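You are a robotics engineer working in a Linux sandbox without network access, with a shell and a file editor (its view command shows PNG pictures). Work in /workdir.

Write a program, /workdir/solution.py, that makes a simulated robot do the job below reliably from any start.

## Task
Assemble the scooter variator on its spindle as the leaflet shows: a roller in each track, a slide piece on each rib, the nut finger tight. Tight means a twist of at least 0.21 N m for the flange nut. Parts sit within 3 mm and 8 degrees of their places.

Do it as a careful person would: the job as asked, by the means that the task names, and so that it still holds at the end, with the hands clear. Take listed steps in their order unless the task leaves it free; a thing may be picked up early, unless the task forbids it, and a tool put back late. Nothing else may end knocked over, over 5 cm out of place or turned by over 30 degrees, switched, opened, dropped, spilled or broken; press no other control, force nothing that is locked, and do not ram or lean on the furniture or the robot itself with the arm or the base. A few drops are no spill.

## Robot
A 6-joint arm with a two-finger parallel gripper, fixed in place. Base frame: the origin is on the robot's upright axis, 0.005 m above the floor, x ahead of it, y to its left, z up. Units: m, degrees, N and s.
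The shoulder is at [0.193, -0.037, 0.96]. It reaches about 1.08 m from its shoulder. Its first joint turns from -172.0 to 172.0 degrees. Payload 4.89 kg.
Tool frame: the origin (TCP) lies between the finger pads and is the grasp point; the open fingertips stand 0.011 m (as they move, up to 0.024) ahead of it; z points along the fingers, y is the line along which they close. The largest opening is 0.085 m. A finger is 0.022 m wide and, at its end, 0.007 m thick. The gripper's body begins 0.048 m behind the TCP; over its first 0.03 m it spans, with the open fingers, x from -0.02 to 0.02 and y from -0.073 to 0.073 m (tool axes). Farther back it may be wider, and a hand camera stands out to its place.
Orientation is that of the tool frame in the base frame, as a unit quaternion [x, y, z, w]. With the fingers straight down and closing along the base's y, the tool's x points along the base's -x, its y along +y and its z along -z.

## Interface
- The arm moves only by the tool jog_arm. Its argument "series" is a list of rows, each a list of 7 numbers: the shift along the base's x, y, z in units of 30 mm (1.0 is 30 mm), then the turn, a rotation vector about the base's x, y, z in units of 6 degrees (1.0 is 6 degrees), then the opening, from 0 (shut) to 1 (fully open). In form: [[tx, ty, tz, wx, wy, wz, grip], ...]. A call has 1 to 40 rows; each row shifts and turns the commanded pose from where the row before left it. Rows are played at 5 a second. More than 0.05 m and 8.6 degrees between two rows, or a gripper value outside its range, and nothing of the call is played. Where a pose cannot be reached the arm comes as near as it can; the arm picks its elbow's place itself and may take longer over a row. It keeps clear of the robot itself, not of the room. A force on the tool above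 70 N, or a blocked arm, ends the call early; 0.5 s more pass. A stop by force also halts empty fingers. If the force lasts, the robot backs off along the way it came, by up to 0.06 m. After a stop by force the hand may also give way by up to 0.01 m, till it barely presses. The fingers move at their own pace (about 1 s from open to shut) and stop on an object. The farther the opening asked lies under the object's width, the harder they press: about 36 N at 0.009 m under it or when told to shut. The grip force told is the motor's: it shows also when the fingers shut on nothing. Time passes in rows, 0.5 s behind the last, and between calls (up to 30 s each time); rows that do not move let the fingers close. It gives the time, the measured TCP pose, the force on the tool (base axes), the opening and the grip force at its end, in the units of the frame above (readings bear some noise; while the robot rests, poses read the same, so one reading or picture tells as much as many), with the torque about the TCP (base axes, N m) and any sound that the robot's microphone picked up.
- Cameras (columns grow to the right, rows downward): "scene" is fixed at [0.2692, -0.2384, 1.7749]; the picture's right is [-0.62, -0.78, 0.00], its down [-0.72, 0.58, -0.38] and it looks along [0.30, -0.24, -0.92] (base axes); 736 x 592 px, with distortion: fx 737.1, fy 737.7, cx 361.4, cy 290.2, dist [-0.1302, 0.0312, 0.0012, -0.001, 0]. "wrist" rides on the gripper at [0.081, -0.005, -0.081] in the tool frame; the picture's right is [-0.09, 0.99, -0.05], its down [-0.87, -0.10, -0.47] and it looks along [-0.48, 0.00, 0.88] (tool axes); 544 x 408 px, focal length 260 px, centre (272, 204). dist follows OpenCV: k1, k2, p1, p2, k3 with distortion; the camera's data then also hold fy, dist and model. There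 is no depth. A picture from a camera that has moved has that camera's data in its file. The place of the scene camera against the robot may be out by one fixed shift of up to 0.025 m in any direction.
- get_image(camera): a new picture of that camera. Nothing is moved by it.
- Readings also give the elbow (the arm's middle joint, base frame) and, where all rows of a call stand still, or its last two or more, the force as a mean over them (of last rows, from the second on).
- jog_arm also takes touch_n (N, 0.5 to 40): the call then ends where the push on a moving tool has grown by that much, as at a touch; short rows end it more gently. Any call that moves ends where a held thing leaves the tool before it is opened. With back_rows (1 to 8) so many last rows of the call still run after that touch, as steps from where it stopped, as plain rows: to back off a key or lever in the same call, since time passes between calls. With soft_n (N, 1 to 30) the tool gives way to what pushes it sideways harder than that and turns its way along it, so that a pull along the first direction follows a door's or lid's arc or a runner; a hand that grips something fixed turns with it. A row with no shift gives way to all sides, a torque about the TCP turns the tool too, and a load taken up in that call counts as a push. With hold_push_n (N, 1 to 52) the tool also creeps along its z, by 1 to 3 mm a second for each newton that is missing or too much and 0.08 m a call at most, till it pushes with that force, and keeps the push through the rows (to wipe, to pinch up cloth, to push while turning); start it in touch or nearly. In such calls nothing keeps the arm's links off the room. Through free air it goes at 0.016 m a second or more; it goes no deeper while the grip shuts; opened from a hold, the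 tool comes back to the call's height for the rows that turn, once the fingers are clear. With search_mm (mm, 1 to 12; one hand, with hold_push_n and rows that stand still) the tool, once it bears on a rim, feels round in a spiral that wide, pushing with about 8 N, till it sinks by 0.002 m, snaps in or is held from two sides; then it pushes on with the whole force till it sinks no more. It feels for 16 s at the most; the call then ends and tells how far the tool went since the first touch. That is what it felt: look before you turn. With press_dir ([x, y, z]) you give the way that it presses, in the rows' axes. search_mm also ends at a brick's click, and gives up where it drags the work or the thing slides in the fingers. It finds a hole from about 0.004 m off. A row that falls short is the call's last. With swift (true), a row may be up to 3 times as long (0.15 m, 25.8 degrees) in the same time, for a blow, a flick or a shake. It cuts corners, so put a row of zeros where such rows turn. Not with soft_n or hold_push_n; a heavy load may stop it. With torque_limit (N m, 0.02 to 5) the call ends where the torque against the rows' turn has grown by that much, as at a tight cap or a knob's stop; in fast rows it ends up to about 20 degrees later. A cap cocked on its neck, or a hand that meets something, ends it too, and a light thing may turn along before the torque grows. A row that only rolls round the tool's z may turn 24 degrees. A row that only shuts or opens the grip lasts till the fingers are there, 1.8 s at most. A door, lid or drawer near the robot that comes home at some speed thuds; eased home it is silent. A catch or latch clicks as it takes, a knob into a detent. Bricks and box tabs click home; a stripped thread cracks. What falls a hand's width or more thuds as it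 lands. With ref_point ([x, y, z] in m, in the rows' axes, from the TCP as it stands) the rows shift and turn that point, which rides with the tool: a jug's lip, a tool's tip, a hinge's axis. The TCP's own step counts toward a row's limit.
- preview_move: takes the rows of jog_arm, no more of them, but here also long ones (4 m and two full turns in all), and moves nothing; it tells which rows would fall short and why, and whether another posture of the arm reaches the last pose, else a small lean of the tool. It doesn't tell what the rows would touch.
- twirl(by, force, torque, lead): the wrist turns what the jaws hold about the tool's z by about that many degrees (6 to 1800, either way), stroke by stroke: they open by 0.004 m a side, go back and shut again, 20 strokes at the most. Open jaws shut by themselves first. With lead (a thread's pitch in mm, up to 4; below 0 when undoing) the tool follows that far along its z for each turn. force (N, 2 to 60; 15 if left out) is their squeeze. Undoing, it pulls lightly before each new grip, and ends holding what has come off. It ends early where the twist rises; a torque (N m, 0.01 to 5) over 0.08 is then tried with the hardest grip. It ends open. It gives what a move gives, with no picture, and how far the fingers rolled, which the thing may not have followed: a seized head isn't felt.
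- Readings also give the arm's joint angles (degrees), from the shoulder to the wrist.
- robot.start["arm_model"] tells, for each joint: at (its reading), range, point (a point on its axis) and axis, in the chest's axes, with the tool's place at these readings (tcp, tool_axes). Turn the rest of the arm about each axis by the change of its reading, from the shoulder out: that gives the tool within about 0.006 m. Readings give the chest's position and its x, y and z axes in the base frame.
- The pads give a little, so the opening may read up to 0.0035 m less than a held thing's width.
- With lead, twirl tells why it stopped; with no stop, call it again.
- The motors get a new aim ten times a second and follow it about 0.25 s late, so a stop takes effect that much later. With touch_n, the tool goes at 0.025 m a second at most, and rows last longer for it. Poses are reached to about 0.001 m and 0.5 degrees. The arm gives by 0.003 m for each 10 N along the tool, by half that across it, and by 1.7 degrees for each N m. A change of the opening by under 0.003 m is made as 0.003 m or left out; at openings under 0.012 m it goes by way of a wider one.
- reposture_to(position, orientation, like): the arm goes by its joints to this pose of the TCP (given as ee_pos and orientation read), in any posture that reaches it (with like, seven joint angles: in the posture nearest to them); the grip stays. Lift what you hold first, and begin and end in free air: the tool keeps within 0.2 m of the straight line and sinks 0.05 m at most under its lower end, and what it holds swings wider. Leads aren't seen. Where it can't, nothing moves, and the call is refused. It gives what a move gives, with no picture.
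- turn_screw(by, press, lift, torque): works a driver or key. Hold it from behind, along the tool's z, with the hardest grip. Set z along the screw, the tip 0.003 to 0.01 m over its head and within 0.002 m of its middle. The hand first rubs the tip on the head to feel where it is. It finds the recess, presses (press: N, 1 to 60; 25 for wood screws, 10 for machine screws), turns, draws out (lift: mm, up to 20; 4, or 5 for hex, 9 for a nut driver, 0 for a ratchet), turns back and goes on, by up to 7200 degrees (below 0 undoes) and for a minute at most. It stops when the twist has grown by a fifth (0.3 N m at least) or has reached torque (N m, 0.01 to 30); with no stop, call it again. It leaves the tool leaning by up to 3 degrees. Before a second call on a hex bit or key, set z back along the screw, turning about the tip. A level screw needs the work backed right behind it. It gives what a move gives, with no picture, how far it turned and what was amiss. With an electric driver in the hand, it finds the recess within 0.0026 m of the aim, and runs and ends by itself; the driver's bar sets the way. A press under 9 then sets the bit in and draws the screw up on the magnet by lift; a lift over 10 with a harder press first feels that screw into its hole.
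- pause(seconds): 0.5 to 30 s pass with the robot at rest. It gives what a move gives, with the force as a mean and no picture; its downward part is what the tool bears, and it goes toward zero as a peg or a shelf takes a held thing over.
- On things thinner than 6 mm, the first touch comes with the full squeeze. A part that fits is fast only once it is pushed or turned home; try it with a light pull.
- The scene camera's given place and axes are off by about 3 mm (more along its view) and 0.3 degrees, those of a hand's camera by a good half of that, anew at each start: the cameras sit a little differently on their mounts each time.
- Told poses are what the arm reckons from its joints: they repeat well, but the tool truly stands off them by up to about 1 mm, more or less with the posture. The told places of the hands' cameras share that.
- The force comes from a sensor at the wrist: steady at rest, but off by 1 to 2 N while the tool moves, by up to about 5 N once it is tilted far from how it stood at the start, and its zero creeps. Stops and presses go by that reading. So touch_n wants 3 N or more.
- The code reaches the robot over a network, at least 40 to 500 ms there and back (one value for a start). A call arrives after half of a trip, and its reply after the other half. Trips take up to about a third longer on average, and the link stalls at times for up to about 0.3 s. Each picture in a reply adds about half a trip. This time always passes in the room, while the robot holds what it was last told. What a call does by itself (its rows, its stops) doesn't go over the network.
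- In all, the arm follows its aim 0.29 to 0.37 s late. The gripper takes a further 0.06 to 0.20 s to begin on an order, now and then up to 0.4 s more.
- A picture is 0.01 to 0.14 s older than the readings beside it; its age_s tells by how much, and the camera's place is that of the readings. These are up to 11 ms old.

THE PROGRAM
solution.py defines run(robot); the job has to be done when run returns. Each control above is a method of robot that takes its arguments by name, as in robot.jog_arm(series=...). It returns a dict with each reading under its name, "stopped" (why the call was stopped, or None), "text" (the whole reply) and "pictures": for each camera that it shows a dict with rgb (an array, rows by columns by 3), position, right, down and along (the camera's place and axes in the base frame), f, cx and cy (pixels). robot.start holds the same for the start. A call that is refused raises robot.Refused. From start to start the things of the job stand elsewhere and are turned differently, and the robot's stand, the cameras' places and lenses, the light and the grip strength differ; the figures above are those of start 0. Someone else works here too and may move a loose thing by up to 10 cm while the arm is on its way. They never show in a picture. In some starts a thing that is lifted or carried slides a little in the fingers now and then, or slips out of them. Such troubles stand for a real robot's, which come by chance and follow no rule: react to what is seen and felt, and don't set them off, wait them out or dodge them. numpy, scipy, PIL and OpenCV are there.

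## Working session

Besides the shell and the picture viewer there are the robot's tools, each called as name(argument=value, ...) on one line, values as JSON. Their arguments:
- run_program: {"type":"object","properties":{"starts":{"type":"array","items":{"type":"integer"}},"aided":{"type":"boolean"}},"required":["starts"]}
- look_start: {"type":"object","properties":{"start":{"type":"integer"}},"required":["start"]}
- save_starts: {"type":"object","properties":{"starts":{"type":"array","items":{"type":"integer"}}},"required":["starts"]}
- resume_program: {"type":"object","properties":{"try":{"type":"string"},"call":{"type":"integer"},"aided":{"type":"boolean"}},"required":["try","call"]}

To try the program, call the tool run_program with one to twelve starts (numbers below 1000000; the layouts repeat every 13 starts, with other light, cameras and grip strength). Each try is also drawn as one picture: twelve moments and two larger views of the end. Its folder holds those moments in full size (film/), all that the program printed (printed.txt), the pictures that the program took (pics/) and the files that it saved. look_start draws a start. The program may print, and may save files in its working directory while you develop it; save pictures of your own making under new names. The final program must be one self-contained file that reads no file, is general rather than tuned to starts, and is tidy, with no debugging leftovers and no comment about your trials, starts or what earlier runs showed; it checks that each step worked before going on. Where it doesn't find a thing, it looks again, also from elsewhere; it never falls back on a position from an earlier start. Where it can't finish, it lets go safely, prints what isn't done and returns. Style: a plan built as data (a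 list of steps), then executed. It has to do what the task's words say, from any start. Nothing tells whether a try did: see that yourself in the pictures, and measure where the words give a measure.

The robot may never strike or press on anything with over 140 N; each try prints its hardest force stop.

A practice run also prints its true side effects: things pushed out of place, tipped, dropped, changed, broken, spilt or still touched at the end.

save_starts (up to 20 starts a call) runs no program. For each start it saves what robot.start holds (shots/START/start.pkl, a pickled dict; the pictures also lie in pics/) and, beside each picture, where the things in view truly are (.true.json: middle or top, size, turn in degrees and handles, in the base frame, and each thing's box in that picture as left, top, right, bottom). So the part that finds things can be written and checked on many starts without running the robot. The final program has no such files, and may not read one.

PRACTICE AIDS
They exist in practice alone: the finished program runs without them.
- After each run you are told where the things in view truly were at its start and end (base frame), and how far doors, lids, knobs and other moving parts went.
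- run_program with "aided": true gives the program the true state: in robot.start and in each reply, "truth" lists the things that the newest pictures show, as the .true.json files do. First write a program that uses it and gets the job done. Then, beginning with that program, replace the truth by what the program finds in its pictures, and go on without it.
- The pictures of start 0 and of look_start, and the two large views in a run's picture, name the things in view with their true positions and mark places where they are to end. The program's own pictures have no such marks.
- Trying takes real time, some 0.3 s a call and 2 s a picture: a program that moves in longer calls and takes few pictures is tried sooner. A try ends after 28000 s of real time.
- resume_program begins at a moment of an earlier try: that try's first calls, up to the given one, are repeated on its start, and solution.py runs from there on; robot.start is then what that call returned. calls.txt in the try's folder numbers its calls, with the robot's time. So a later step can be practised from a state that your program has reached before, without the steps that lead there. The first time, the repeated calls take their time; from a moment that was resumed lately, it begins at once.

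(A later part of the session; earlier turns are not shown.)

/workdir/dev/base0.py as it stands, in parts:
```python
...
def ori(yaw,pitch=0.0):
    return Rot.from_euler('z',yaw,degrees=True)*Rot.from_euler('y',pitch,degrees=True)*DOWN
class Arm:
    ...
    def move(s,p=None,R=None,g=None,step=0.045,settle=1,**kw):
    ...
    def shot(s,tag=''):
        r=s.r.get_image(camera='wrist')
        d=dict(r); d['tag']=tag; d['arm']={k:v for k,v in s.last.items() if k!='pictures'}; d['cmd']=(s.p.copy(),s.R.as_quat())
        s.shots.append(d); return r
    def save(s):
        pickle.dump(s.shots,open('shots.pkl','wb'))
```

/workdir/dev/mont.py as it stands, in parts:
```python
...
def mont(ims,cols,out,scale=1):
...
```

View /workdir/v/a.png

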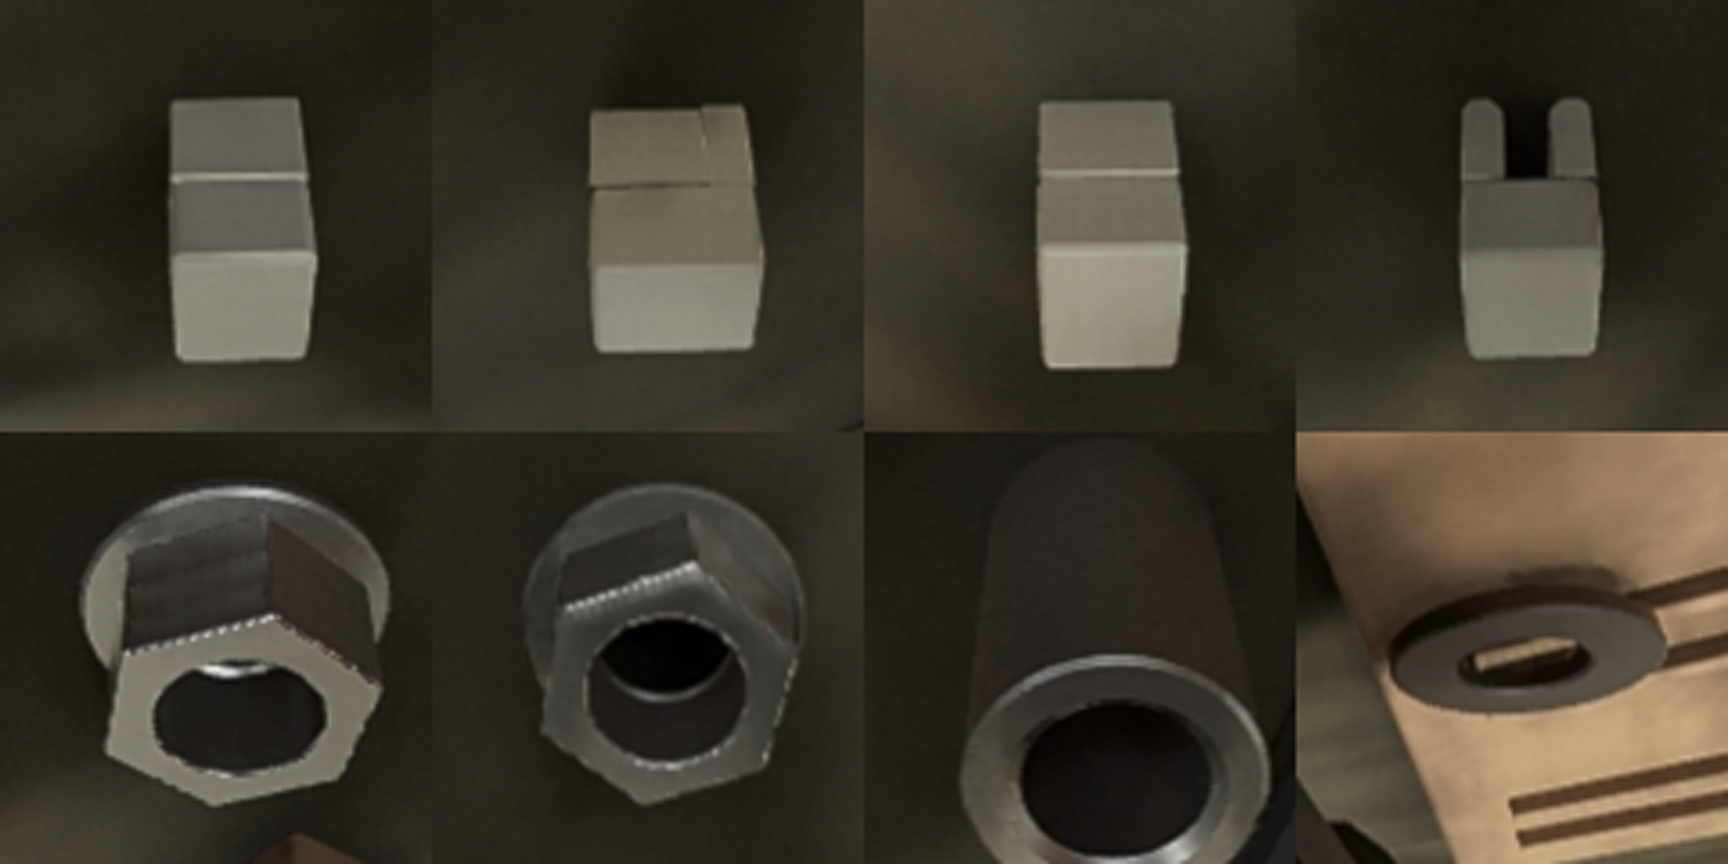

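View /workdir/v/b.png

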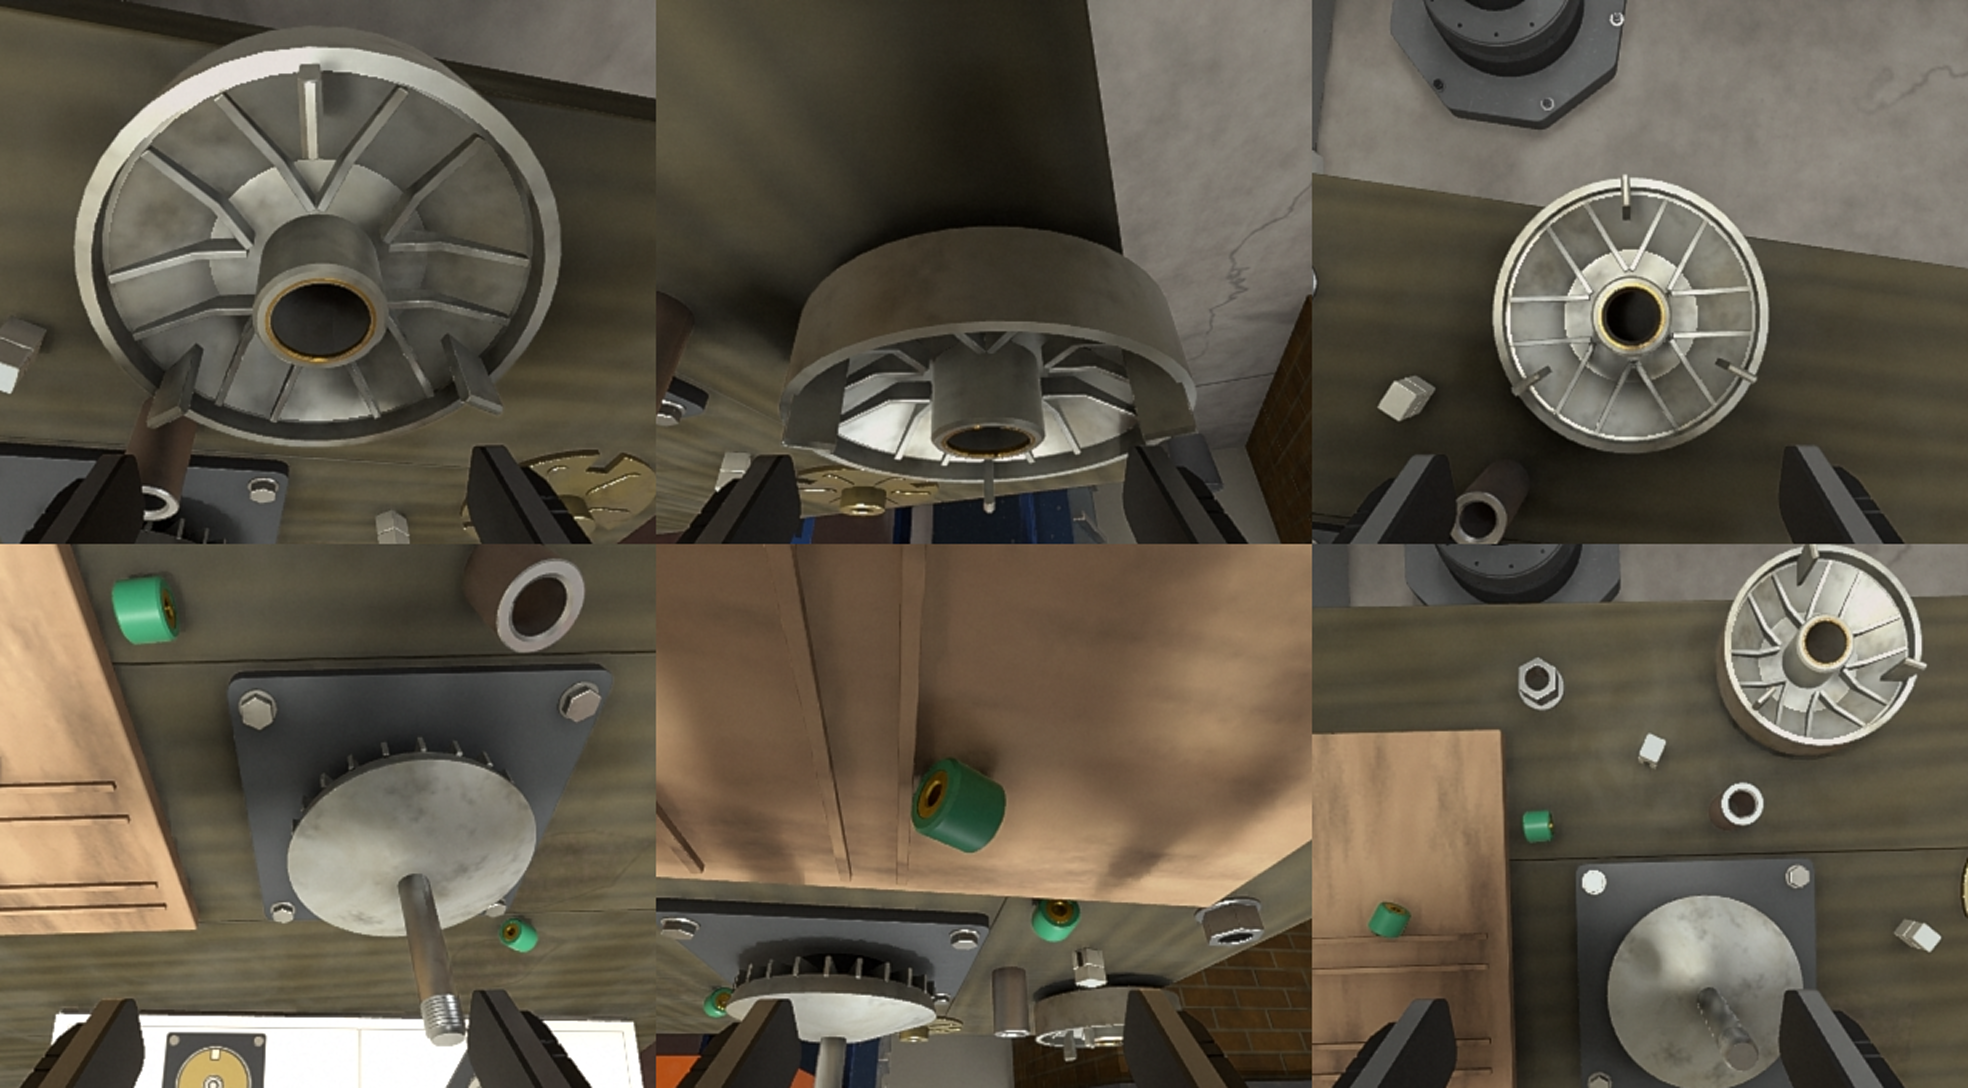

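View /workdir/v/c.png

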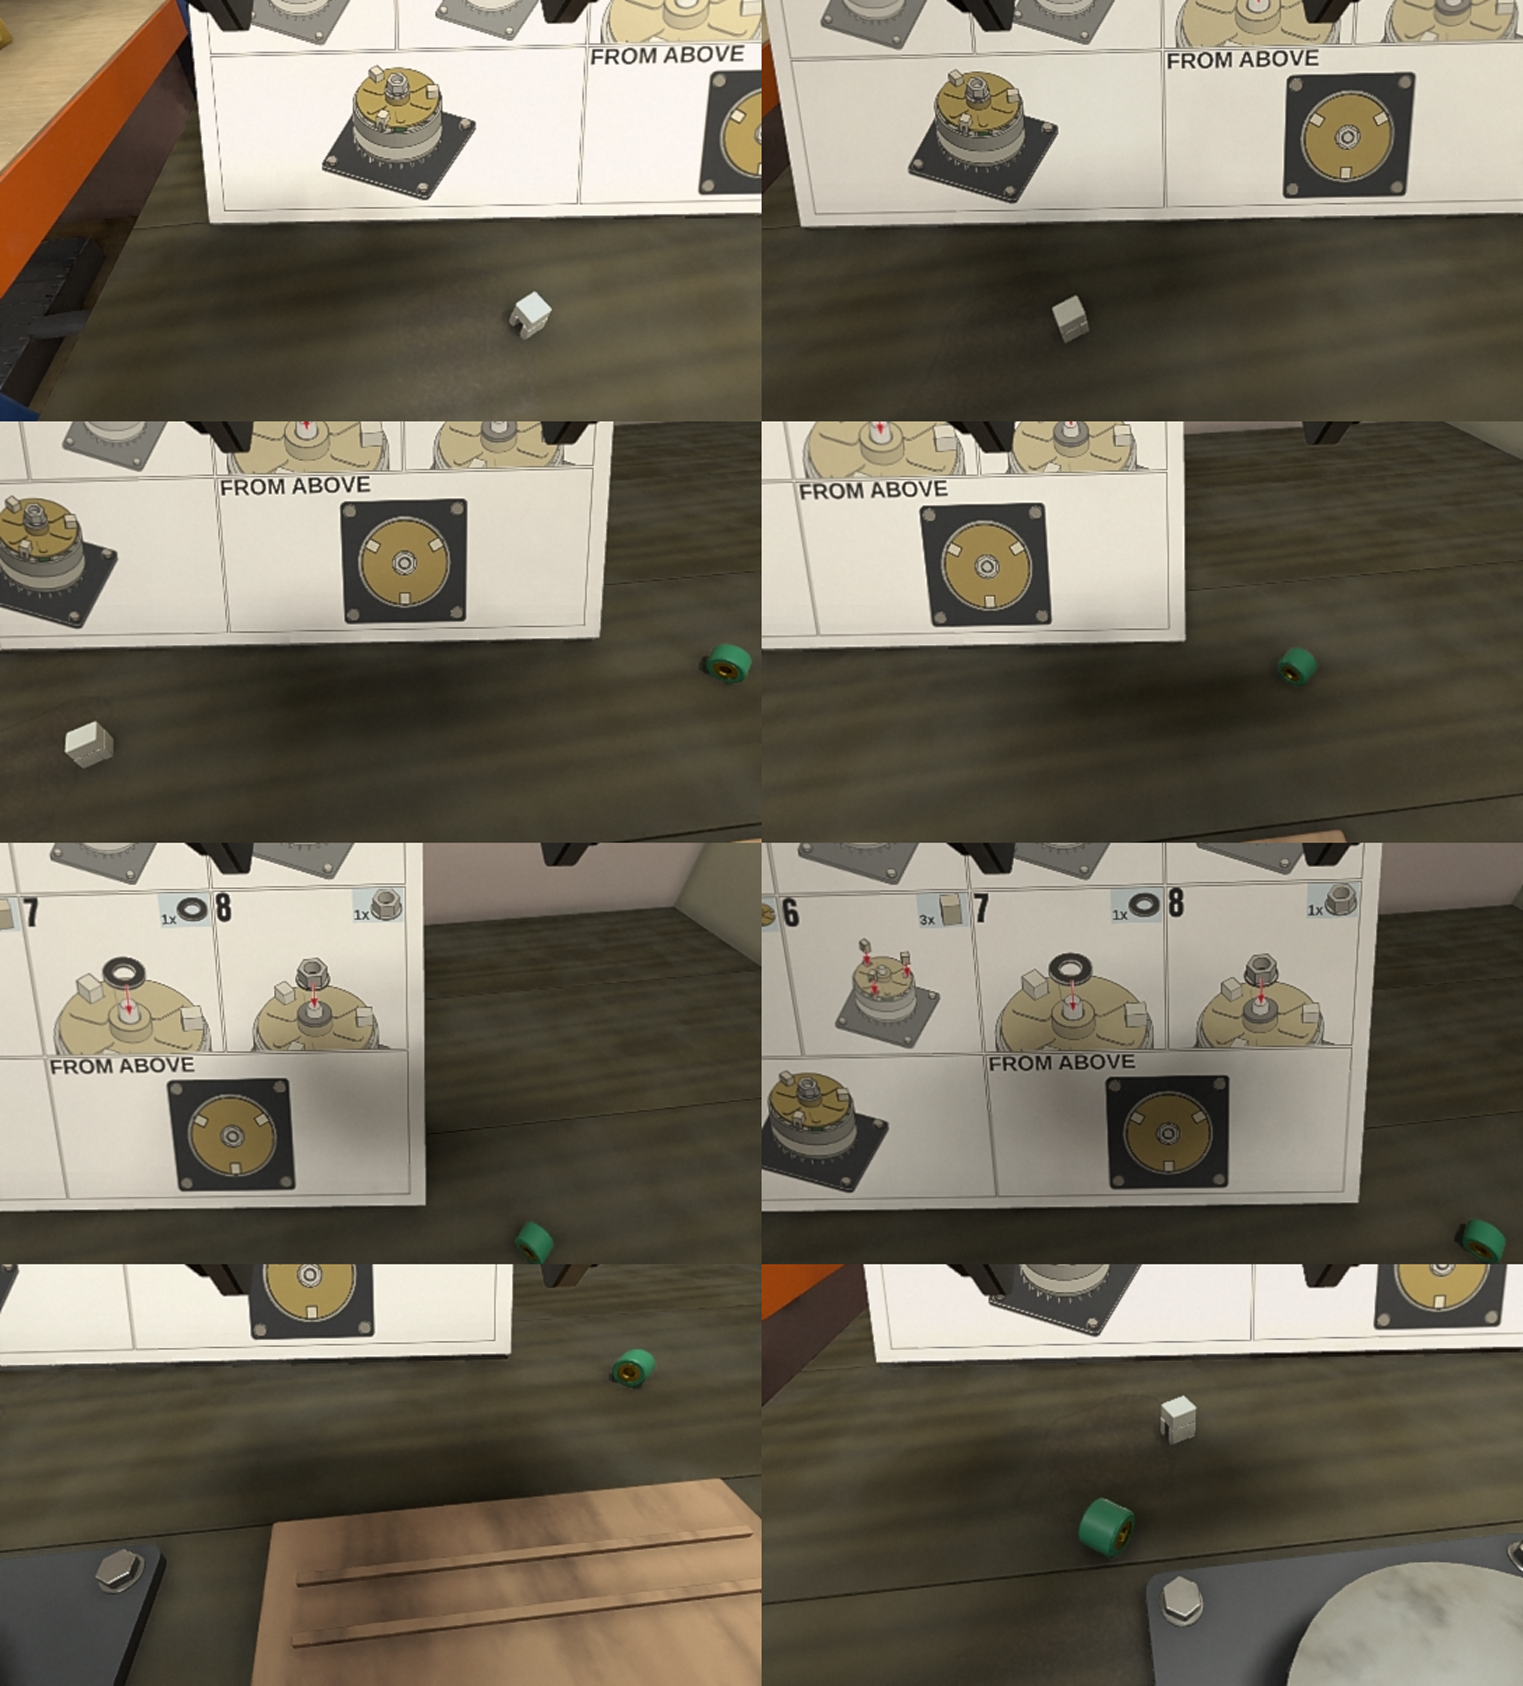

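```bash
cd /workdir; python3 - <<'E'
import cv2,glob,pickle,numpy as np
from dev.mont import mont
from dev.cam import *
from scipy.spatial.transform import Rotation as Rot
S=pickle.load(open('runs/004_start3/shots.pkl','rb'))
for i,s in enumerate(S):
    a=s['arm'];p=s['pictures']['wrist']; R=Rot.from_quat(a['orientation'])
    print(i,s['tag'],a['clock'],((a['ee_pos']-s['cmd'][0])*1000).round(1),(R*Rot.from_quat(s['cmd'][1]).inv()).as_rotvec(degrees=True).round(2),(R.inv().apply(p['position']-a['ee_pos'])*1000).round(1),[t['centre'] for t in s['truth'] if 'plate' in t['name']])
print(S[13]['arm']['text'])
p=S[-7]['pictures']['wrist']['rgb'][300::-1,::-1,::-1][30:150,95:215]
q=S[-3]['pictures']['wrist']['rgb'][300::-1,::-1,::-1][30:150,160:280]
r=S[-3]['pictures']['wrist']['rgb'][300::-1,::-1,::-1][30:150,30:150]
f=cv2.imread('shots/7/pics/000_scene.png')[130:380,440:700]
g=cv2.imread('shots/2/pics/000_scene.png')[80:330,480:736]
mont([cv2.resize(x,(520,500),interpolation=cv2.INTER_CUBIC) for x in(p,q,r,f,g)],3,'v/a.png',1)
E
```

```text
0 over 2.1 [-0.2 -0.8 -0.3] [0.   0.11 0.  ] [ 77.1   6.  -80.8] [[0.855, 0.305, 0.751]]
1 piece 8.6 [-0.8  0.4 -0.4] [ 0.14 -0.19  0.1 ] [ 76.8   5.3 -80.9] [[0.855, 0.305, 0.751]]
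2 piece 18.6 [0.2 1.3 0.1] [-0.2   0.03 -0.11] [ 76.9   5.9 -81.3] [[0.855, 0.305, 0.751]]
3 piece 26.7 [0.2 1.3 0.1] [ 0.15 -0.27 -0.02] [ 76.4   5.6 -81.4] [[0.771, 0.33, 0.751]]
4 piece 35.5 [0.6 1.2 1.4] [-0.15 -0.04  0.05] [ 76.7   5.2 -80.9] [[0.771, 0.33, 0.751]]
5 nut 42.7 [ 0.   1.3 -0.1] [ 0.11  0.19 -0.27] [ 76.6   5.5 -81.1] [[0.771, 0.33, 0.751]]
6 nut 48.9 [-0.2  1.  -0.2] [-0.03 -0.11 -0.36] [ 76.9   5.5 -81. ] [[0.771, 0.33, 0.751]]
7 bush 55.4 [2.6 1.1 7. ] [ 0.07 -1.67 -0.32] [ 76.5   5.5 -81.1] [[0.771, 0.33, 0.751]]
8 pulley 63.1 [0.8 1.  0. ] [ 0.02  0.08 -0.11] [ 76.5   5.6 -81.1] [[0.771, 0.33, 0.751]]
9 pulley 70.1 [1.2 0.5 0.2] [ 0.16 -0.14  0.06] [ 76.4   5.7 -81.3] [[0.771, 0.33, 0.751]]
10 pulley 77.5 [ 0.8  1.  -0.2] [-0.13  0.04 -0.09] [ 76.7   5.6 -81.4] [[0.771, 0.33, 0.751]]
11 plate 83.9 [-74.1 -26.7   0.4] [-0.15  0.04 -0.21] [ 76.5   5.7 -80.7] [[0.771, 0.33, 0.751]]
12 plate 90.7 [-73.8 -26.6   0.2] [-0.02  0.06 -0.02] [ 76.7   5.5 -81.1] [[0.771, 0.33, 0.751]]
13 washer 98.5 [-73.9 -26.8  -0.2] [ 0.14 -0.16 -0.04] [ 76.7   5.7 -81.4] [[0.771, 0.33, 0.751]]
14 spindle 105.2 [-74.9 -26.9  -0.3] [-0.14 -0.16 -0.02] [ 76.2   5.8 -81.2] [[0.771, 0.33, 0.751]]
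15 spindle 113.0 [-74.7 -26.7  -0.1] [ 0.2  -0.21  0.1 ] [ 76.3   6.  -80.9] [[0.771, 0.33, 0.751]]
16 spindle 121.0 [-74.6 -26.8  -0.3] [-0.13 -0.21  0.11] [ 76.5   5.6 -80.8] [[0.771, 0.33, 0.751]]
17 leaflet 125.6 [-74.7 -27.3   0.3] [-0.09 -0.02  0.12] [ 76.7   5.3 -80.7] [[0.771, 0.33, 0.751]]
18 leaflet 128.7 [-75.4 -27.3   0.2] [-0.03 -0.28 -0.11] [ 76.5   5.4 -80.9] [[0.771, 0.33, 0.751]]
19 leaflet 131.1 [-74.9 -26.9  -0.1] [-0.03 -0.28 -0.11] [ 76.6   5.5 -80.6] [[0.771, 0.33, 0.751]]
20 leaflet 133.5 [-74.4 -27.1  -0.1] [-0.03 -0.28 -0.11] [ 76.9   5.7 -81.1] [[0.771, 0.33, 0.751]]
21 leaflet 135.9 [-74.5 -27.   -0.3] [-0.03 -0.28 -0.11] [ 76.6   5.5 -80.9] [[0.771, 0.33, 0.751]]
22 leaflet 138.1 [-74.7 -26.9  -0.4] [-0.03 -0.28 -0.11] [ 76.6   5.1 -81.1] [[0.771, 0.33, 0.751]]
23 leaflet 140.5 [-74.8 -27.2  -0.1] [-0.03 -0.28 -0.11] [ 76.3   5.5 -80.7] [[0.771, 0.33, 0.751]]
24 leaflet 143.1 [-74.6 -27.2   0.2] [-0.16 -0.38 -0.13] [ 76.4   5.4 -81.1] [[0.771, 0.33, 0.751]]
25 leaflet 145.9 [-74.6 -27.3  -0.5] [-0.03 -0.28 -0.11] [ 76.4   5.5 -81.1] [[0.771, 0.33, 0.751]]
clock: 98.5
ee_pos: [0.6777, -0.1682, 0.7782]
orientation: [0.331, 0.907, -0.087, 0.244]
ft_force: [0.1, 0.1, -0.4]
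mean force: [0.22, 0.21, -0.53]
wrist_torque: [-0.02, -0.02, 0.02]
opening: 0.0852
grasp_force: 0.0
joint angles: [-24.4, 38.1, 0.0, 116.9, 184.2, 97.7, 13.7]
elbow: [0.3021, -0.1019, 1.294]
joints allow a turn about the tool's z of: [160.0, -180.0]
chest position: [-0.0001, -0.0001, 0.9601]
chest axes: [[1.0, 0.0, 0.0], [0.0, 1.0, 0.0], [0.0, 0.0, 1.0]]
```

View /workdir/v/a.png

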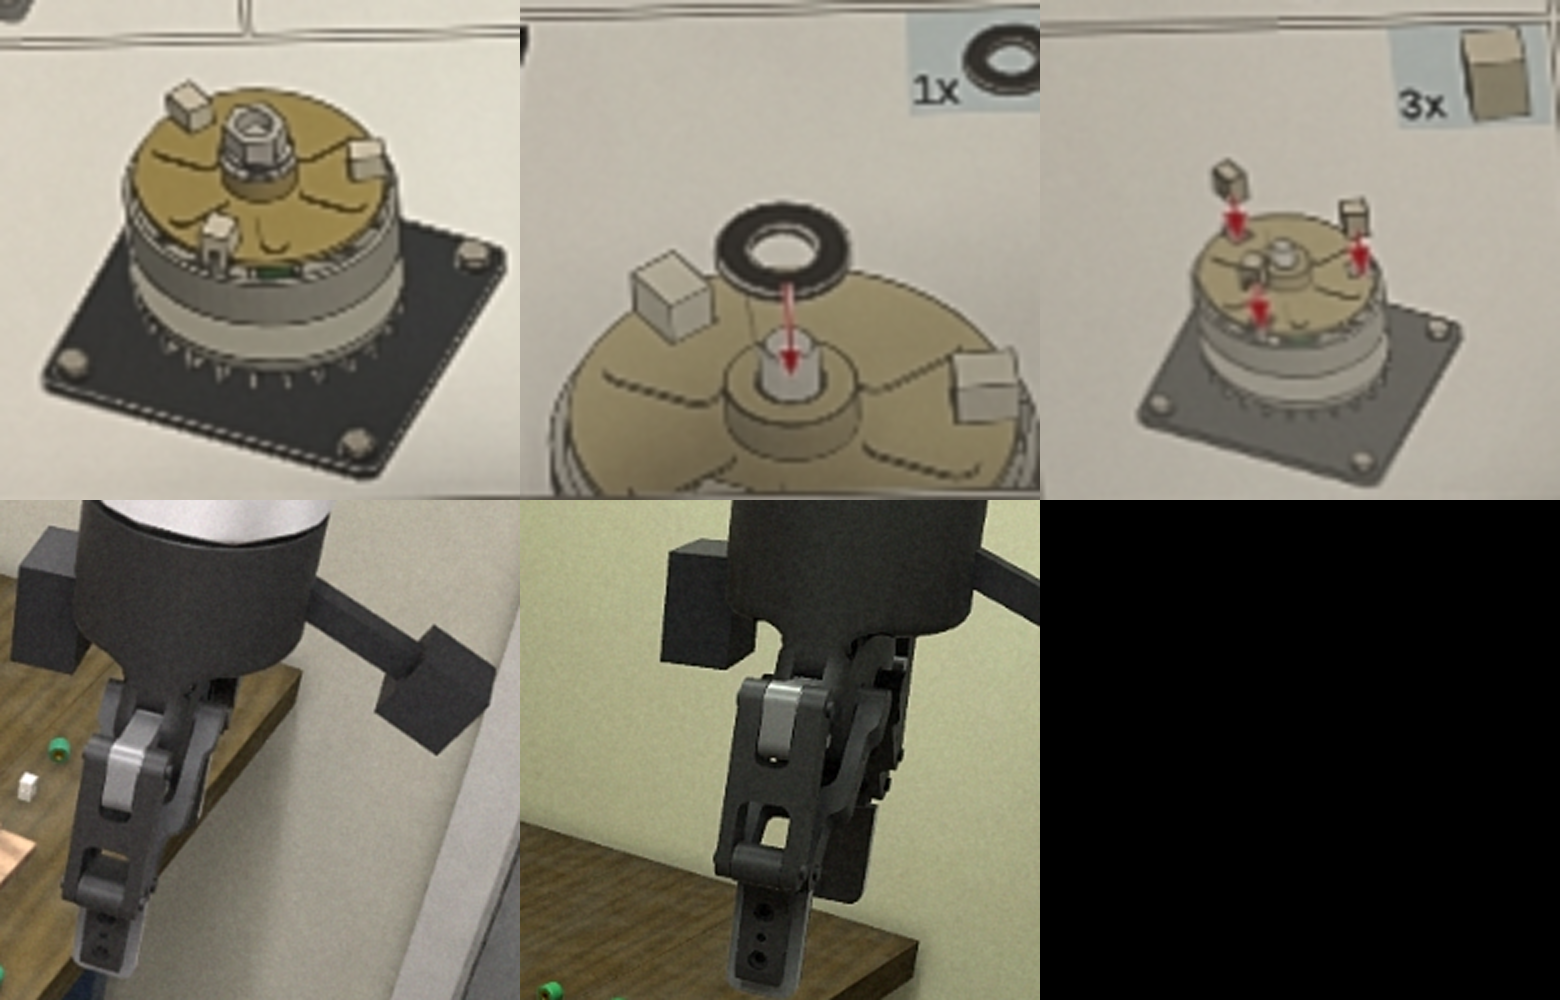

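```bash
cd /workdir; python3 -c "
import pickle
S=pickle.load(open('runs/004_start3/shots.pkl','rb')); print(S[7]['arm']['text'][:200])"
cat dev/base0.py > solution.py; cat >> solution.py <<'E'
def run(robot):
    a=Arm(robot)
    def rep(t):
        r=a.last
        print(t,r['clock'],((np.array(r['ee_pos'])-a.p)*1000).round(1),(Rot.from_quat(r['orientation'])*a.R.inv()).as_rotvec(degrees=True).round(2),r['ft_force'],r.get('mean force'),r['opening'],r['grasp_force'])
    a.move([0.75,-0.05,0.9],ori(0)); rep('go')
    for k in range(3): a.move(settle=1); rep('rest')
    for d in ([.0003,0,0],)*3+([-.0003,0,0],)*3+([0,.0003,0],)*3+([0,-.0003,0],)*3:
        a.move(a.p+d,settle=0); rep(str(d))
    for d in ([.1,0,0],[-.1,0,0],[0,.1,0],[0,-.1,0],[0,0,.05],[0,0,-.05]):
        a.move(a.p+d,settle=0); rep(str(d)); a.move(settle=0); rep('  rest')
    for y in (90,160,0,-90,-160,0):
        a.move(R=ori(y),settle=1); rep(f'yaw{y}'); print(a.last['joint angles'],a.last["joints allow a turn about the tool's z of"])
    for g in (0.5,0.3,0.25,0.23,0.2,0.15,0.1,0.0):
        a.move(g=g,settle=0); rep(f'g{g}')
    print(robot.preview_move(series=[[10,10,0,0,0,0,0]])['text'])
    r=robot.preview_move(series=[[1,1,0,0,0,0,0]]); print(r['text'],r.keys())
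    a.move([0.8,-0.2,0.85]); a.move([0.8,-0.2,0.78]); rep('low')
    for st in (0.005,0.001):
        a.move([0.8,-0.2,0.76],step=st,settle=0,touch_n=3); print(a.last['text']); 
        a.move(settle=3); rep('after'); print(a.p)
        a.move([0.8,-0.2,0.78]); rep('up')
    a.move([0.8,-0.2,0.95],g=1)
    for y in (-150,-90,-30,30,90,150):
        a.move([0.77,0.0,0.93],ori(y),settle=2); a.shot('cal')
    for y in (150,90,30,-30,-90,-150):
        a.move([0.77,-0.03,0.82],ori(y),settle=2); a.shot('cal')
    a.shot('cal')
    for y,p in ((-90,20),(-90,-20),(0,20),(0,-20),(90,20),(90,-20)):
        a.move([0.77,-0.03,0.85],ori(y,p),settle=2); a.shot('cal')
    a.save()
E
```

```text
clock: 55.4
ee_pos: [0.7041, 0.1036, 0.7881]
orientation: [0.632, 0.744, -0.13, 0.176]
ft_force: [1.3, -1.2, 14.4]
mean force: [1.38, -0.79, 12.16]
wrist_torque: [0.01, -0.89, -0.02]
opening: 0.0861
g
```

run_program(starts=[3], aided=true)

```text
start 3: the program ran to its end; ended at 155 s after 90 calls; force stops 0; side effects: none; picture: runs/005_start3/film.png
truly, at the start (base frame, m): steel drive bush middle [0.696, 0.168, 0.761], turned -45.0 degrees; sliding pulley middle [0.629, 0.222, 0.764], turned 151.0 degrees; green roller middle [0.719, -0.013, 0.762], turned 49.0 degrees; green roller middle [0.62, -0.136, 0.752], turned -49.0 degrees; green roller middle [0.703, -0.156, 0.752], turned -19.0 degrees; green roller middle [0.872, -0.157, 0.752], turned 28.0 degrees; green roller middle [0.874, 0.196, 0.752], turned -44.0 degrees; green roller middle [0.686, 0.068, 0.752], turned 174.0 degrees; gold ramp plate middle [0.855, 0.305, 0.751], turned 137.0 degrees; white slide piece middle [0.658, 0.134, 0.752], turned -35.0 degrees; white slide piece middle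 [0.78, 0.254, 0.752], turned 41.0 degrees; white slide piece middle [0.917, 0.156, 0.752], turned 104.0 degrees; black thrust washer middle [0.714, -0.102, 0.757], turned -87.0 degrees; flange nut middle [0.612, 0.083, 0.75], turned -162.0 degrees
truly, at the end (base frame, m): steel drive bush middle [0.696, 0.168, 0.761], turned -45.0 degrees; sliding pulley middle [0.629, 0.222, 0.764], turned 151.0 degrees; green roller middle [0.719, -0.013, 0.762], turned 49.0 degrees; green roller middle [0.62, -0.136, 0.752], turned -49.0 degrees; green roller middle [0.703, -0.156, 0.752], turned -19.0 degrees; green roller middle [0.874, 0.196, 0.752], turned -44.0 degrees; green roller middle [0.686, 0.068, 0.752], turned 174.0 degrees; gold ramp plate middle [0.855, 0.305, 0.751], turned 137.0 degrees; white slide piece middle [0.658, 0.134, 0.752], turned -35.0 degrees; white slide piece middle [0.78, 0.254, 0.752], turned 41.0 degrees; white slide piece middle [0.917, 0.156, 0.752], turned 104.0 degrees; black thrust washer middle [0.714, -0.102, 0.757], turned -87.0 degrees; flange nut middle [0.612, 0.083, 0.75], turned -162.0 degrees; scooter variator leaflet middle [1.055, 0.072, 0.878], turned -105.0 degrees
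.8, 0.6] [-0.08, 0.9, 0.34] 0.0171 0.0
g0.15 70.5 [-0.1 -0.4 -0.4] [ 0.   -0.11  0.  ] [0.0, 1.1, 0.5] [-0.12, 0.92, 0.34] 0.0132 0.0
g0.1 71.9 [-0.1 -0.4 -0.4] [ 0.   -0.11  0.  ] [-0.1, 1.0, 0.4] [-0.12, 0.88, 0.31] 0.0081 0.1
g0.0 73.2 [-0.1 -0.4 -0.4] [ 0.   -0.11  0.  ] [0.1, 1.0, 0.4] [-0.13, 0.89, 0.34] 0.0 43.3
would fall short: row 1 (row 1: joint 3 at its end (1 is at the shoulder); short by 0.135 m and 0.0 degrees; no clear posture reaches the last pose from here)
every row is in reach dict_keys(['stopped', 'text', 'every row is in reach', 'truth', 'pictures'])
low 77.4 [ 0.2 -0.3 -0.6] [ 0.   -0.11  0.  ] [0.0, 0.4, -0.5] None 0.0 43.7
stopped stopped in row 5: the force on the tool changed by as much as was asked; the commanded pose now lies on the row's line, as far along as the tool got
clock: 79.3
ee_pos: [0.8, -0.2003, 0.7677]
orientation: [0.0, 1.0, 0.0, 0.0]
ft_force: [0.7, -1.0, 1.1]
wrist_torque: [0.13, 0.04, 0.0]
opening: 0.0
grasp_force: 43.4
joint angles: [-25.2, 50.8, 0.0, 73.0, 123.9, 90.0, -25.2]
elbow: [0.361, -0.134, 1.2279]
joints allow a turn about the tool's z of: [200.0, -150.0]
chest position: [-0.0001, -0.0001, 0.9601]
chest axes: [[1.0, 0.0, 0.0], [0.0, 1.0, 0.0], [0.0, 0.0, 1.0]]
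stopped in row 5: the force on the tool changed by as much as was asked; the commanded pose now lies on the row's line, as far along as the tool got
after 81.1 [0. 0. 0.] [ 0.   -0.11  0.  ] [0.1, -0.8, 0.5] [0.31, -0.9, 0.6] 0.0 43.5
[ 0.8    -0.2003  0.7677]
up 82.5 [ 0.  -0.3  0.4] [ 0.   -0.11  0.  ] [-0.6, -0.3, -1.2] None 0.0 43.2
stopped stopped in row 15: the force on the tool changed by as much as was asked; the commanded pose now lies on the row's line, as far along as the tool got
clock: 86.2
ee_pos: [0.8, -0.2001, 0.7679]
orientation: [0.0, 1.0, 0.0, 0.0]
ft_force: [0.2, 0.0, 0.5]
wrist_torque: [-0.01, 0.0, 0.01]
opening: 0.0
grasp_force: 43.0
joint angles: [-25.2, 50.8, 0.0, 73.1, 123.9, 90.0, -25.2]
elbow: [0.3611, -0.1341, 1.2291]
joints allow a turn about the tool's z of: [200.0, -150.0]
chest position: [-0.0001, -0.0001, 0.9601]
chest axes: [[1.0, 0.0, 0.0], [0.0, 1.0, 0.0], [0.0, 0.0, 1.0]]
stopped in row 15: the force on the tool changed by as much as was asked; the commanded pose now lies on the row's line, as far along as the tool got
after 88.0 [0. 0. 0.] [ 0.   -0.11  0.  ] [-0.1, -0.1, 0.3] [-0.32, 0.03, 0.22] 0.0 43.5
[ 0.8    -0.2001  0.7679]
up 89.4 [-0.2 -0.2 -0.1] [ 0.   -0.11  0.  ] [-0.1, 0.0, -0.6] None 0.0 43.5
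```

```bash
cd /workdir; head -46 runs/005_start3/printed.txt | cut -c1-130
```

```text
go 3.1 [-0.1 -0.6 -1.1] [0.   0.11 0.  ] [-0.2, 0.2, -0.9] None 0.0852 0.1
rest 4.4 [-0.1 -0.2 -0.8] [0. 0. 0.] [-0.1, 0.0, -0.8] [-0.18, 0.14, -0.81] 0.0852 0.1
rest 5.8 [-0.1 -0.2 -0.8] [0. 0. 0.] [-0.3, 0.2, -0.8] [-0.22, 0.14, -0.8] 0.0852 0.1
rest 7.2 [-0.1 -0.2 -0.8] [0. 0. 0.] [-0.5, 0.1, -0.9] [-0.19, 0.12, -0.83] 0.0852 0.0
[0.0003, 0, 0] 8.4 [-0.4 -0.2 -0.8] [0. 0. 0.] [-0.7, 0.4, -0.9] None 0.0852 0.1
[0.0003, 0, 0] 9.6 [ 0.7  0.  -0.9] [0. 0. 0.] [-0.4, 0.2, -0.7] None 0.0852 0.0
[0.0003, 0, 0] 10.7 [ 0.4 -0.1 -0.9] [0. 0. 0.] [-0.2, 0.6, -0.9] None 0.0852 0.1
[-0.0003, 0, 0] 11.9 [ 0.7 -0.1 -0.9] [0. 0. 0.] [-0.5, 0.2, -0.6] None 0.0852 0.1
[-0.0003, 0, 0] 13.1 [ 1.  -0.1 -0.9] [0. 0. 0.] [-0.3, 0.3, -0.8] None 0.0852 0.1
[-0.0003, 0, 0] 14.2 [-0.1  0.  -0.8] [0. 0. 0.] [-1.3, -0.2, -0.6] None 0.0852 0.1
[0, 0.0003, 0] 15.4 [-0.1 -0.2 -0.8] [0. 0. 0.] [-0.9, 0.0, -0.6] None 0.0852 0.0
[0, 0.0003, 0] 16.6 [ 0.5 -0.1 -0.6] [0. 0. 0.] [-1.0, 0.4, -0.4] None 0.0852 0.1
[0, 0.0003, 0] 17.8 [ 0.5 -0.4 -0.6] [0. 0. 0.] [-0.7, 0.4, -0.4] None 0.0852 0.0
[0, -0.0003, 0] 18.9 [ 0.5 -0.1 -0.6] [0. 0. 0.] [-1.0, 0.3, -0.2] None 0.0852 0.1
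[0, -0.0003, 0] 20.1 [ 0.5  0.2 -0.6] [0. 0. 0.] [-1.0, 0.6, -0.3] None 0.0852 0.1
[0, -0.0003, 0] 21.3 [ 0.5  0.5 -0.6] [0. 0. 0.] [-0.9, 0.0, -0.2] None 0.0852 0.1
[0.1, 0, 0] 22.9 [-0.3 -0.1 -0.1] [0.   0.11 0.  ] [-0.4, 0.3, -0.2] None 0.0852 0.0
  rest 24.0 [-0.2  0.1 -0.3] [0. 0. 0.] [-0.8, 0.0, -0.5] [-0.79, 0.12, -0.46] 0.0852 0.1
[-0.1, 0, 0] 25.6 [ 0.3  0.  -0.3] [ 0.   -0.11  0.  ] [-0.5, 0.3, -0.7] None 0.0852 0.0
  rest 26.8 [ 0.3  0.  -0.4] [0. 0. 0.] [-0.5, 0.3, -0.6] [-0.29, 0.27, -0.6] 0.0852 0.0
[0, 0.1, 0] 28.4 [ 0.1 -0.1 -0.8] [-0.11  0.    0.  ] [-0.3, -0.8, -0.4] None 0.0852 0.1
  rest 29.6 [ 0.1 -0.1 -0.8] [0. 0. 0.] [-0.7, -0.9, -0.5] [-0.63, -0.95, -0.22] 0.0852 0.1
[0, -0.1, 0] 31.1 [ 0.2 -0.1 -0.7] [0.11 0.   0.  ] [0.3, 0.8, -0.2] None 0.0852 0.0
  rest 32.3 [ 0.2  0.  -0.7] [0. 0. 0.] [0.2, 0.7, -0.2] [0.11, 0.71, -0.15] 0.0852 0.0
[0, 0, 0.05] 33.7 [ 0.2 -0.2 -0.3] [0. 0. 0.] [0.3, 0.2, -0.6] None 0.0852 0.0
  rest 34.9 [ 0.3 -0.2 -0.5] [0. 0. 0.] [0.2, 0.0, -0.7] [0.11, 0.29, -0.77] 0.0852 0.0
[0, 0, -0.05] 36.3 [ 0.4 -0.4  0. ] [0.   0.11 0.  ] [0.4, 0.4, 0.0] None 0.0852 0.1
  rest 37.5 [ 0.5 -0.4  0.1] [0. 0. 0.] [0.5, 0.3, 0.3] [0.38, 0.31, 0.12] 0.0852 0.1
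yaw90 41.0 [ 0.5 -0.4  0.1] [0.08 0.08 0.16] [0.1, 0.4, 0.1] None 0.0852 0.0
[-15.3, 32.7, 0.0, 83.9, 116.5, 90.0, -105.4] [280.0, -70.0]
yaw160 44.0 [ 0.5 -0.4  0.1] [-0.21  0.15 -0.28] [0.7, -0.2, 0.4] None 0.0852 0.0
[-15.3, 32.7, 0.0, 83.9, 116.5, 90.2, -175.1] [350.0, 0.0]
yaw0 49.4 [ 0.2 -0.4 -0.1] [0.   0.   0.11] [0.2, -0.1, -0.3] None 0.0852 0.2
[-15.3, 32.6, 0.0, 84.2, 116.8, 90.0, -15.5] [190.0, -160.0]
yaw-90 53.0 [ 0.2 -0.4 -0.2] [-0.08  0.08 -0.  ] [-0.1, 0.9, -0.3] None 0.0852 0.2
[-15.3, 32.6, 0.0, 84.1, 116.7, 90.1, 74.7] [100.0, -250.0]
yaw-160 56.0 [ 0.2 -0.5 -0.2] [0.09 0.13 0.04] [-0.8, 0.0, 0.0] None 0.0852 0.0
[-15.3, 32.6, 0.0, 84.0, 116.5, 90.0, 144.7] [30.0, -320.0]
yaw0 61.4 [-0.1 -0.4 -0.4] [ 0.   -0.11  0.  ] [-0.2, 0.7, 0.3] None 0.0852 0.0
[-15.4, 32.5, 0.0, 84.3, 116.9, 90.0, -15.4] [190.0, -160.0]
g0.5 63.2 [-0.1 -0.4 -0.4] [ 0.   -0.11  0.  ] [-0.1, 0.9, 0.5] [-0.08, 0.86, 0.32] 0.0432 0.0
g0.3 64.8 [-0.1 -0.4 -0.4] [ 0.   -0.11  0.  ] [0.0, 1.1, 0.4] [-0.13, 0.89, 0.33] 0.0261 0.0
g0.25 66.3 [-0.1 -0.4 -0.4] [ 0.   -0.11  0.  ] [-0.1, 0.7, 0.7] [-0.14, 0.89, 0.32] 0.0213 0.0
g0.23 67.5 [-0.1 -0.4 -0.4] [ 0.   -0.11  0.  ] [0.0, 0.8, 0.5] [-0.1, 0.88, 0.35] 0.0213 0.1
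g0.2 68.9 [-0.1 -0.4 -0.4] [ 0.   -0.11  0.  ] [-0.2, 0.8, 0.6] [-0.08, 0.9, 0.34] 0.0171 0.0
g0.15 70.5 [-0.1 -0.4 -0.4] [ 0.   -0.11  0.  ] [0.0, 1.1, 0.5] [-0.12, 0.92, 0.34] 0.0132 0.0
```

```bash
cd /workdir; cat > dev/ba0.py <<'E'
import cv2,pickle,numpy as np,sys,time
from scipy.spatial.transform import Rotation as Rot
from scipy.optimize import least_squares
S=pickle.load(open(sys.argv[1]+'/shots.pkl','rb'))
P=[s['pictures']['wrist'] for s in S]
for s,p in zip(S,P):
    a=s['arm'];R=Rot.from_quat(a['orientation'])
    C=np.array([p['right'],p['down'],p['along']])
    print((C@(p['position']-a['ee_pos'])*1000).round(2),(R.inv()*Rot.from_matrix(C.T)).as_rotvec(degrees=True).round(2),(Rot.from_quat(s['cmd'][1]).inv()*Rot.from_matrix(C.T)).as_rotvec(degrees=True).round(2),p['position'])
E
python3 dev/ba0.py runs/005_start3
```

```text
[   6.32  -42.66 -102.87] [-17.34 -15.61  89.96] [-17.56 -15.48  89.97] [0.8388 0.0337 1.0099]
[   6.14  -42.53 -103.01] [-17.44 -15.67  89.96] [-17.57 -15.54  89.99] [0.775  0.0766 1.01  ]
[   5.95  -42.57 -102.89] [-17.3  -15.75  89.97] [-17.44 -15.52  89.93] [0.706  0.0425 1.01  ]
[   6.27  -42.88 -103.01] [-17.25 -15.53  90.06] [-17.47 -15.4   90.07] [ 0.7005 -0.0337  1.0103]
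[   6.17  -42.87 -102.84] [-17.24 -15.42  89.99] [-17.38 -15.51  89.81] [ 0.7643 -0.0766  1.0101]
[   6.44  -42.9  -103.03] [-17.4  -15.52  89.98] [-17.52 -15.56  89.88] [ 0.8334 -0.043   1.0103]
[   6.4   -42.36 -102.89] [-17.38 -15.5   90.01] [-17.5  -15.55  89.91] [ 0.8334 -0.073   0.8997]
[   6.17  -42.75 -102.77] [-17.24 -15.49  90.01] [-17.38 -15.58  89.83] [ 0.7646 -0.1067  0.8997]
[   6.37  -42.94 -102.88] [-17.33 -15.55  89.96] [-17.3 -15.7  89.8] [ 0.7006 -0.0637  0.8997]
[   6.31  -42.63 -103.  ] [-17.4  -15.66  90.03] [-17.31 -15.81  89.65] [0.7063 0.0129 0.8999]
[   6.16  -42.69 -102.94] [-17.44 -15.64  89.94] [-17.44 -15.62  89.86] [0.7752 0.0464 0.8999]
[   6.37  -42.7  -102.95] [-17.42 -15.51  90.07] [-17.49 -15.6   89.93] [0.8391 0.0033 0.9   ]
[   6.38  -42.71 -102.95] [-17.42 -15.51  90.06] [-17.49 -15.6   89.92] [0.8391 0.0033 0.9   ]
[   5.89  -42.87 -102.78] [-17.39 -15.78  89.82] [-17.49 -15.75  89.73] [0.7748 0.0148 0.9513]
[   6.2   -42.94 -102.87] [-17.41 -15.68  89.98] [-17.48 -15.38  89.82] [0.7748 0.0695 0.8994]
[   6.23  -42.86 -102.63] [-17.27 -15.56  90.04] [-17.33 -15.45  90.16] [ 0.726  -0.0247  0.9518]
[   6.26  -42.85 -102.91] [-17.27 -15.47  90.02] [-17.44 -15.51  89.78] [ 0.6699 -0.0249  0.8991]
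[   6.21  -42.69 -102.65] [-17.35 -15.52  90.  ] [-17.09 -15.51  90.27] [ 0.7641 -0.0737  0.9514]
[   6.26  -42.72 -102.61] [-17.29 -15.47  90.07] [-16.93 -15.36  90.05] [ 0.764  -0.1296  0.8998]
```

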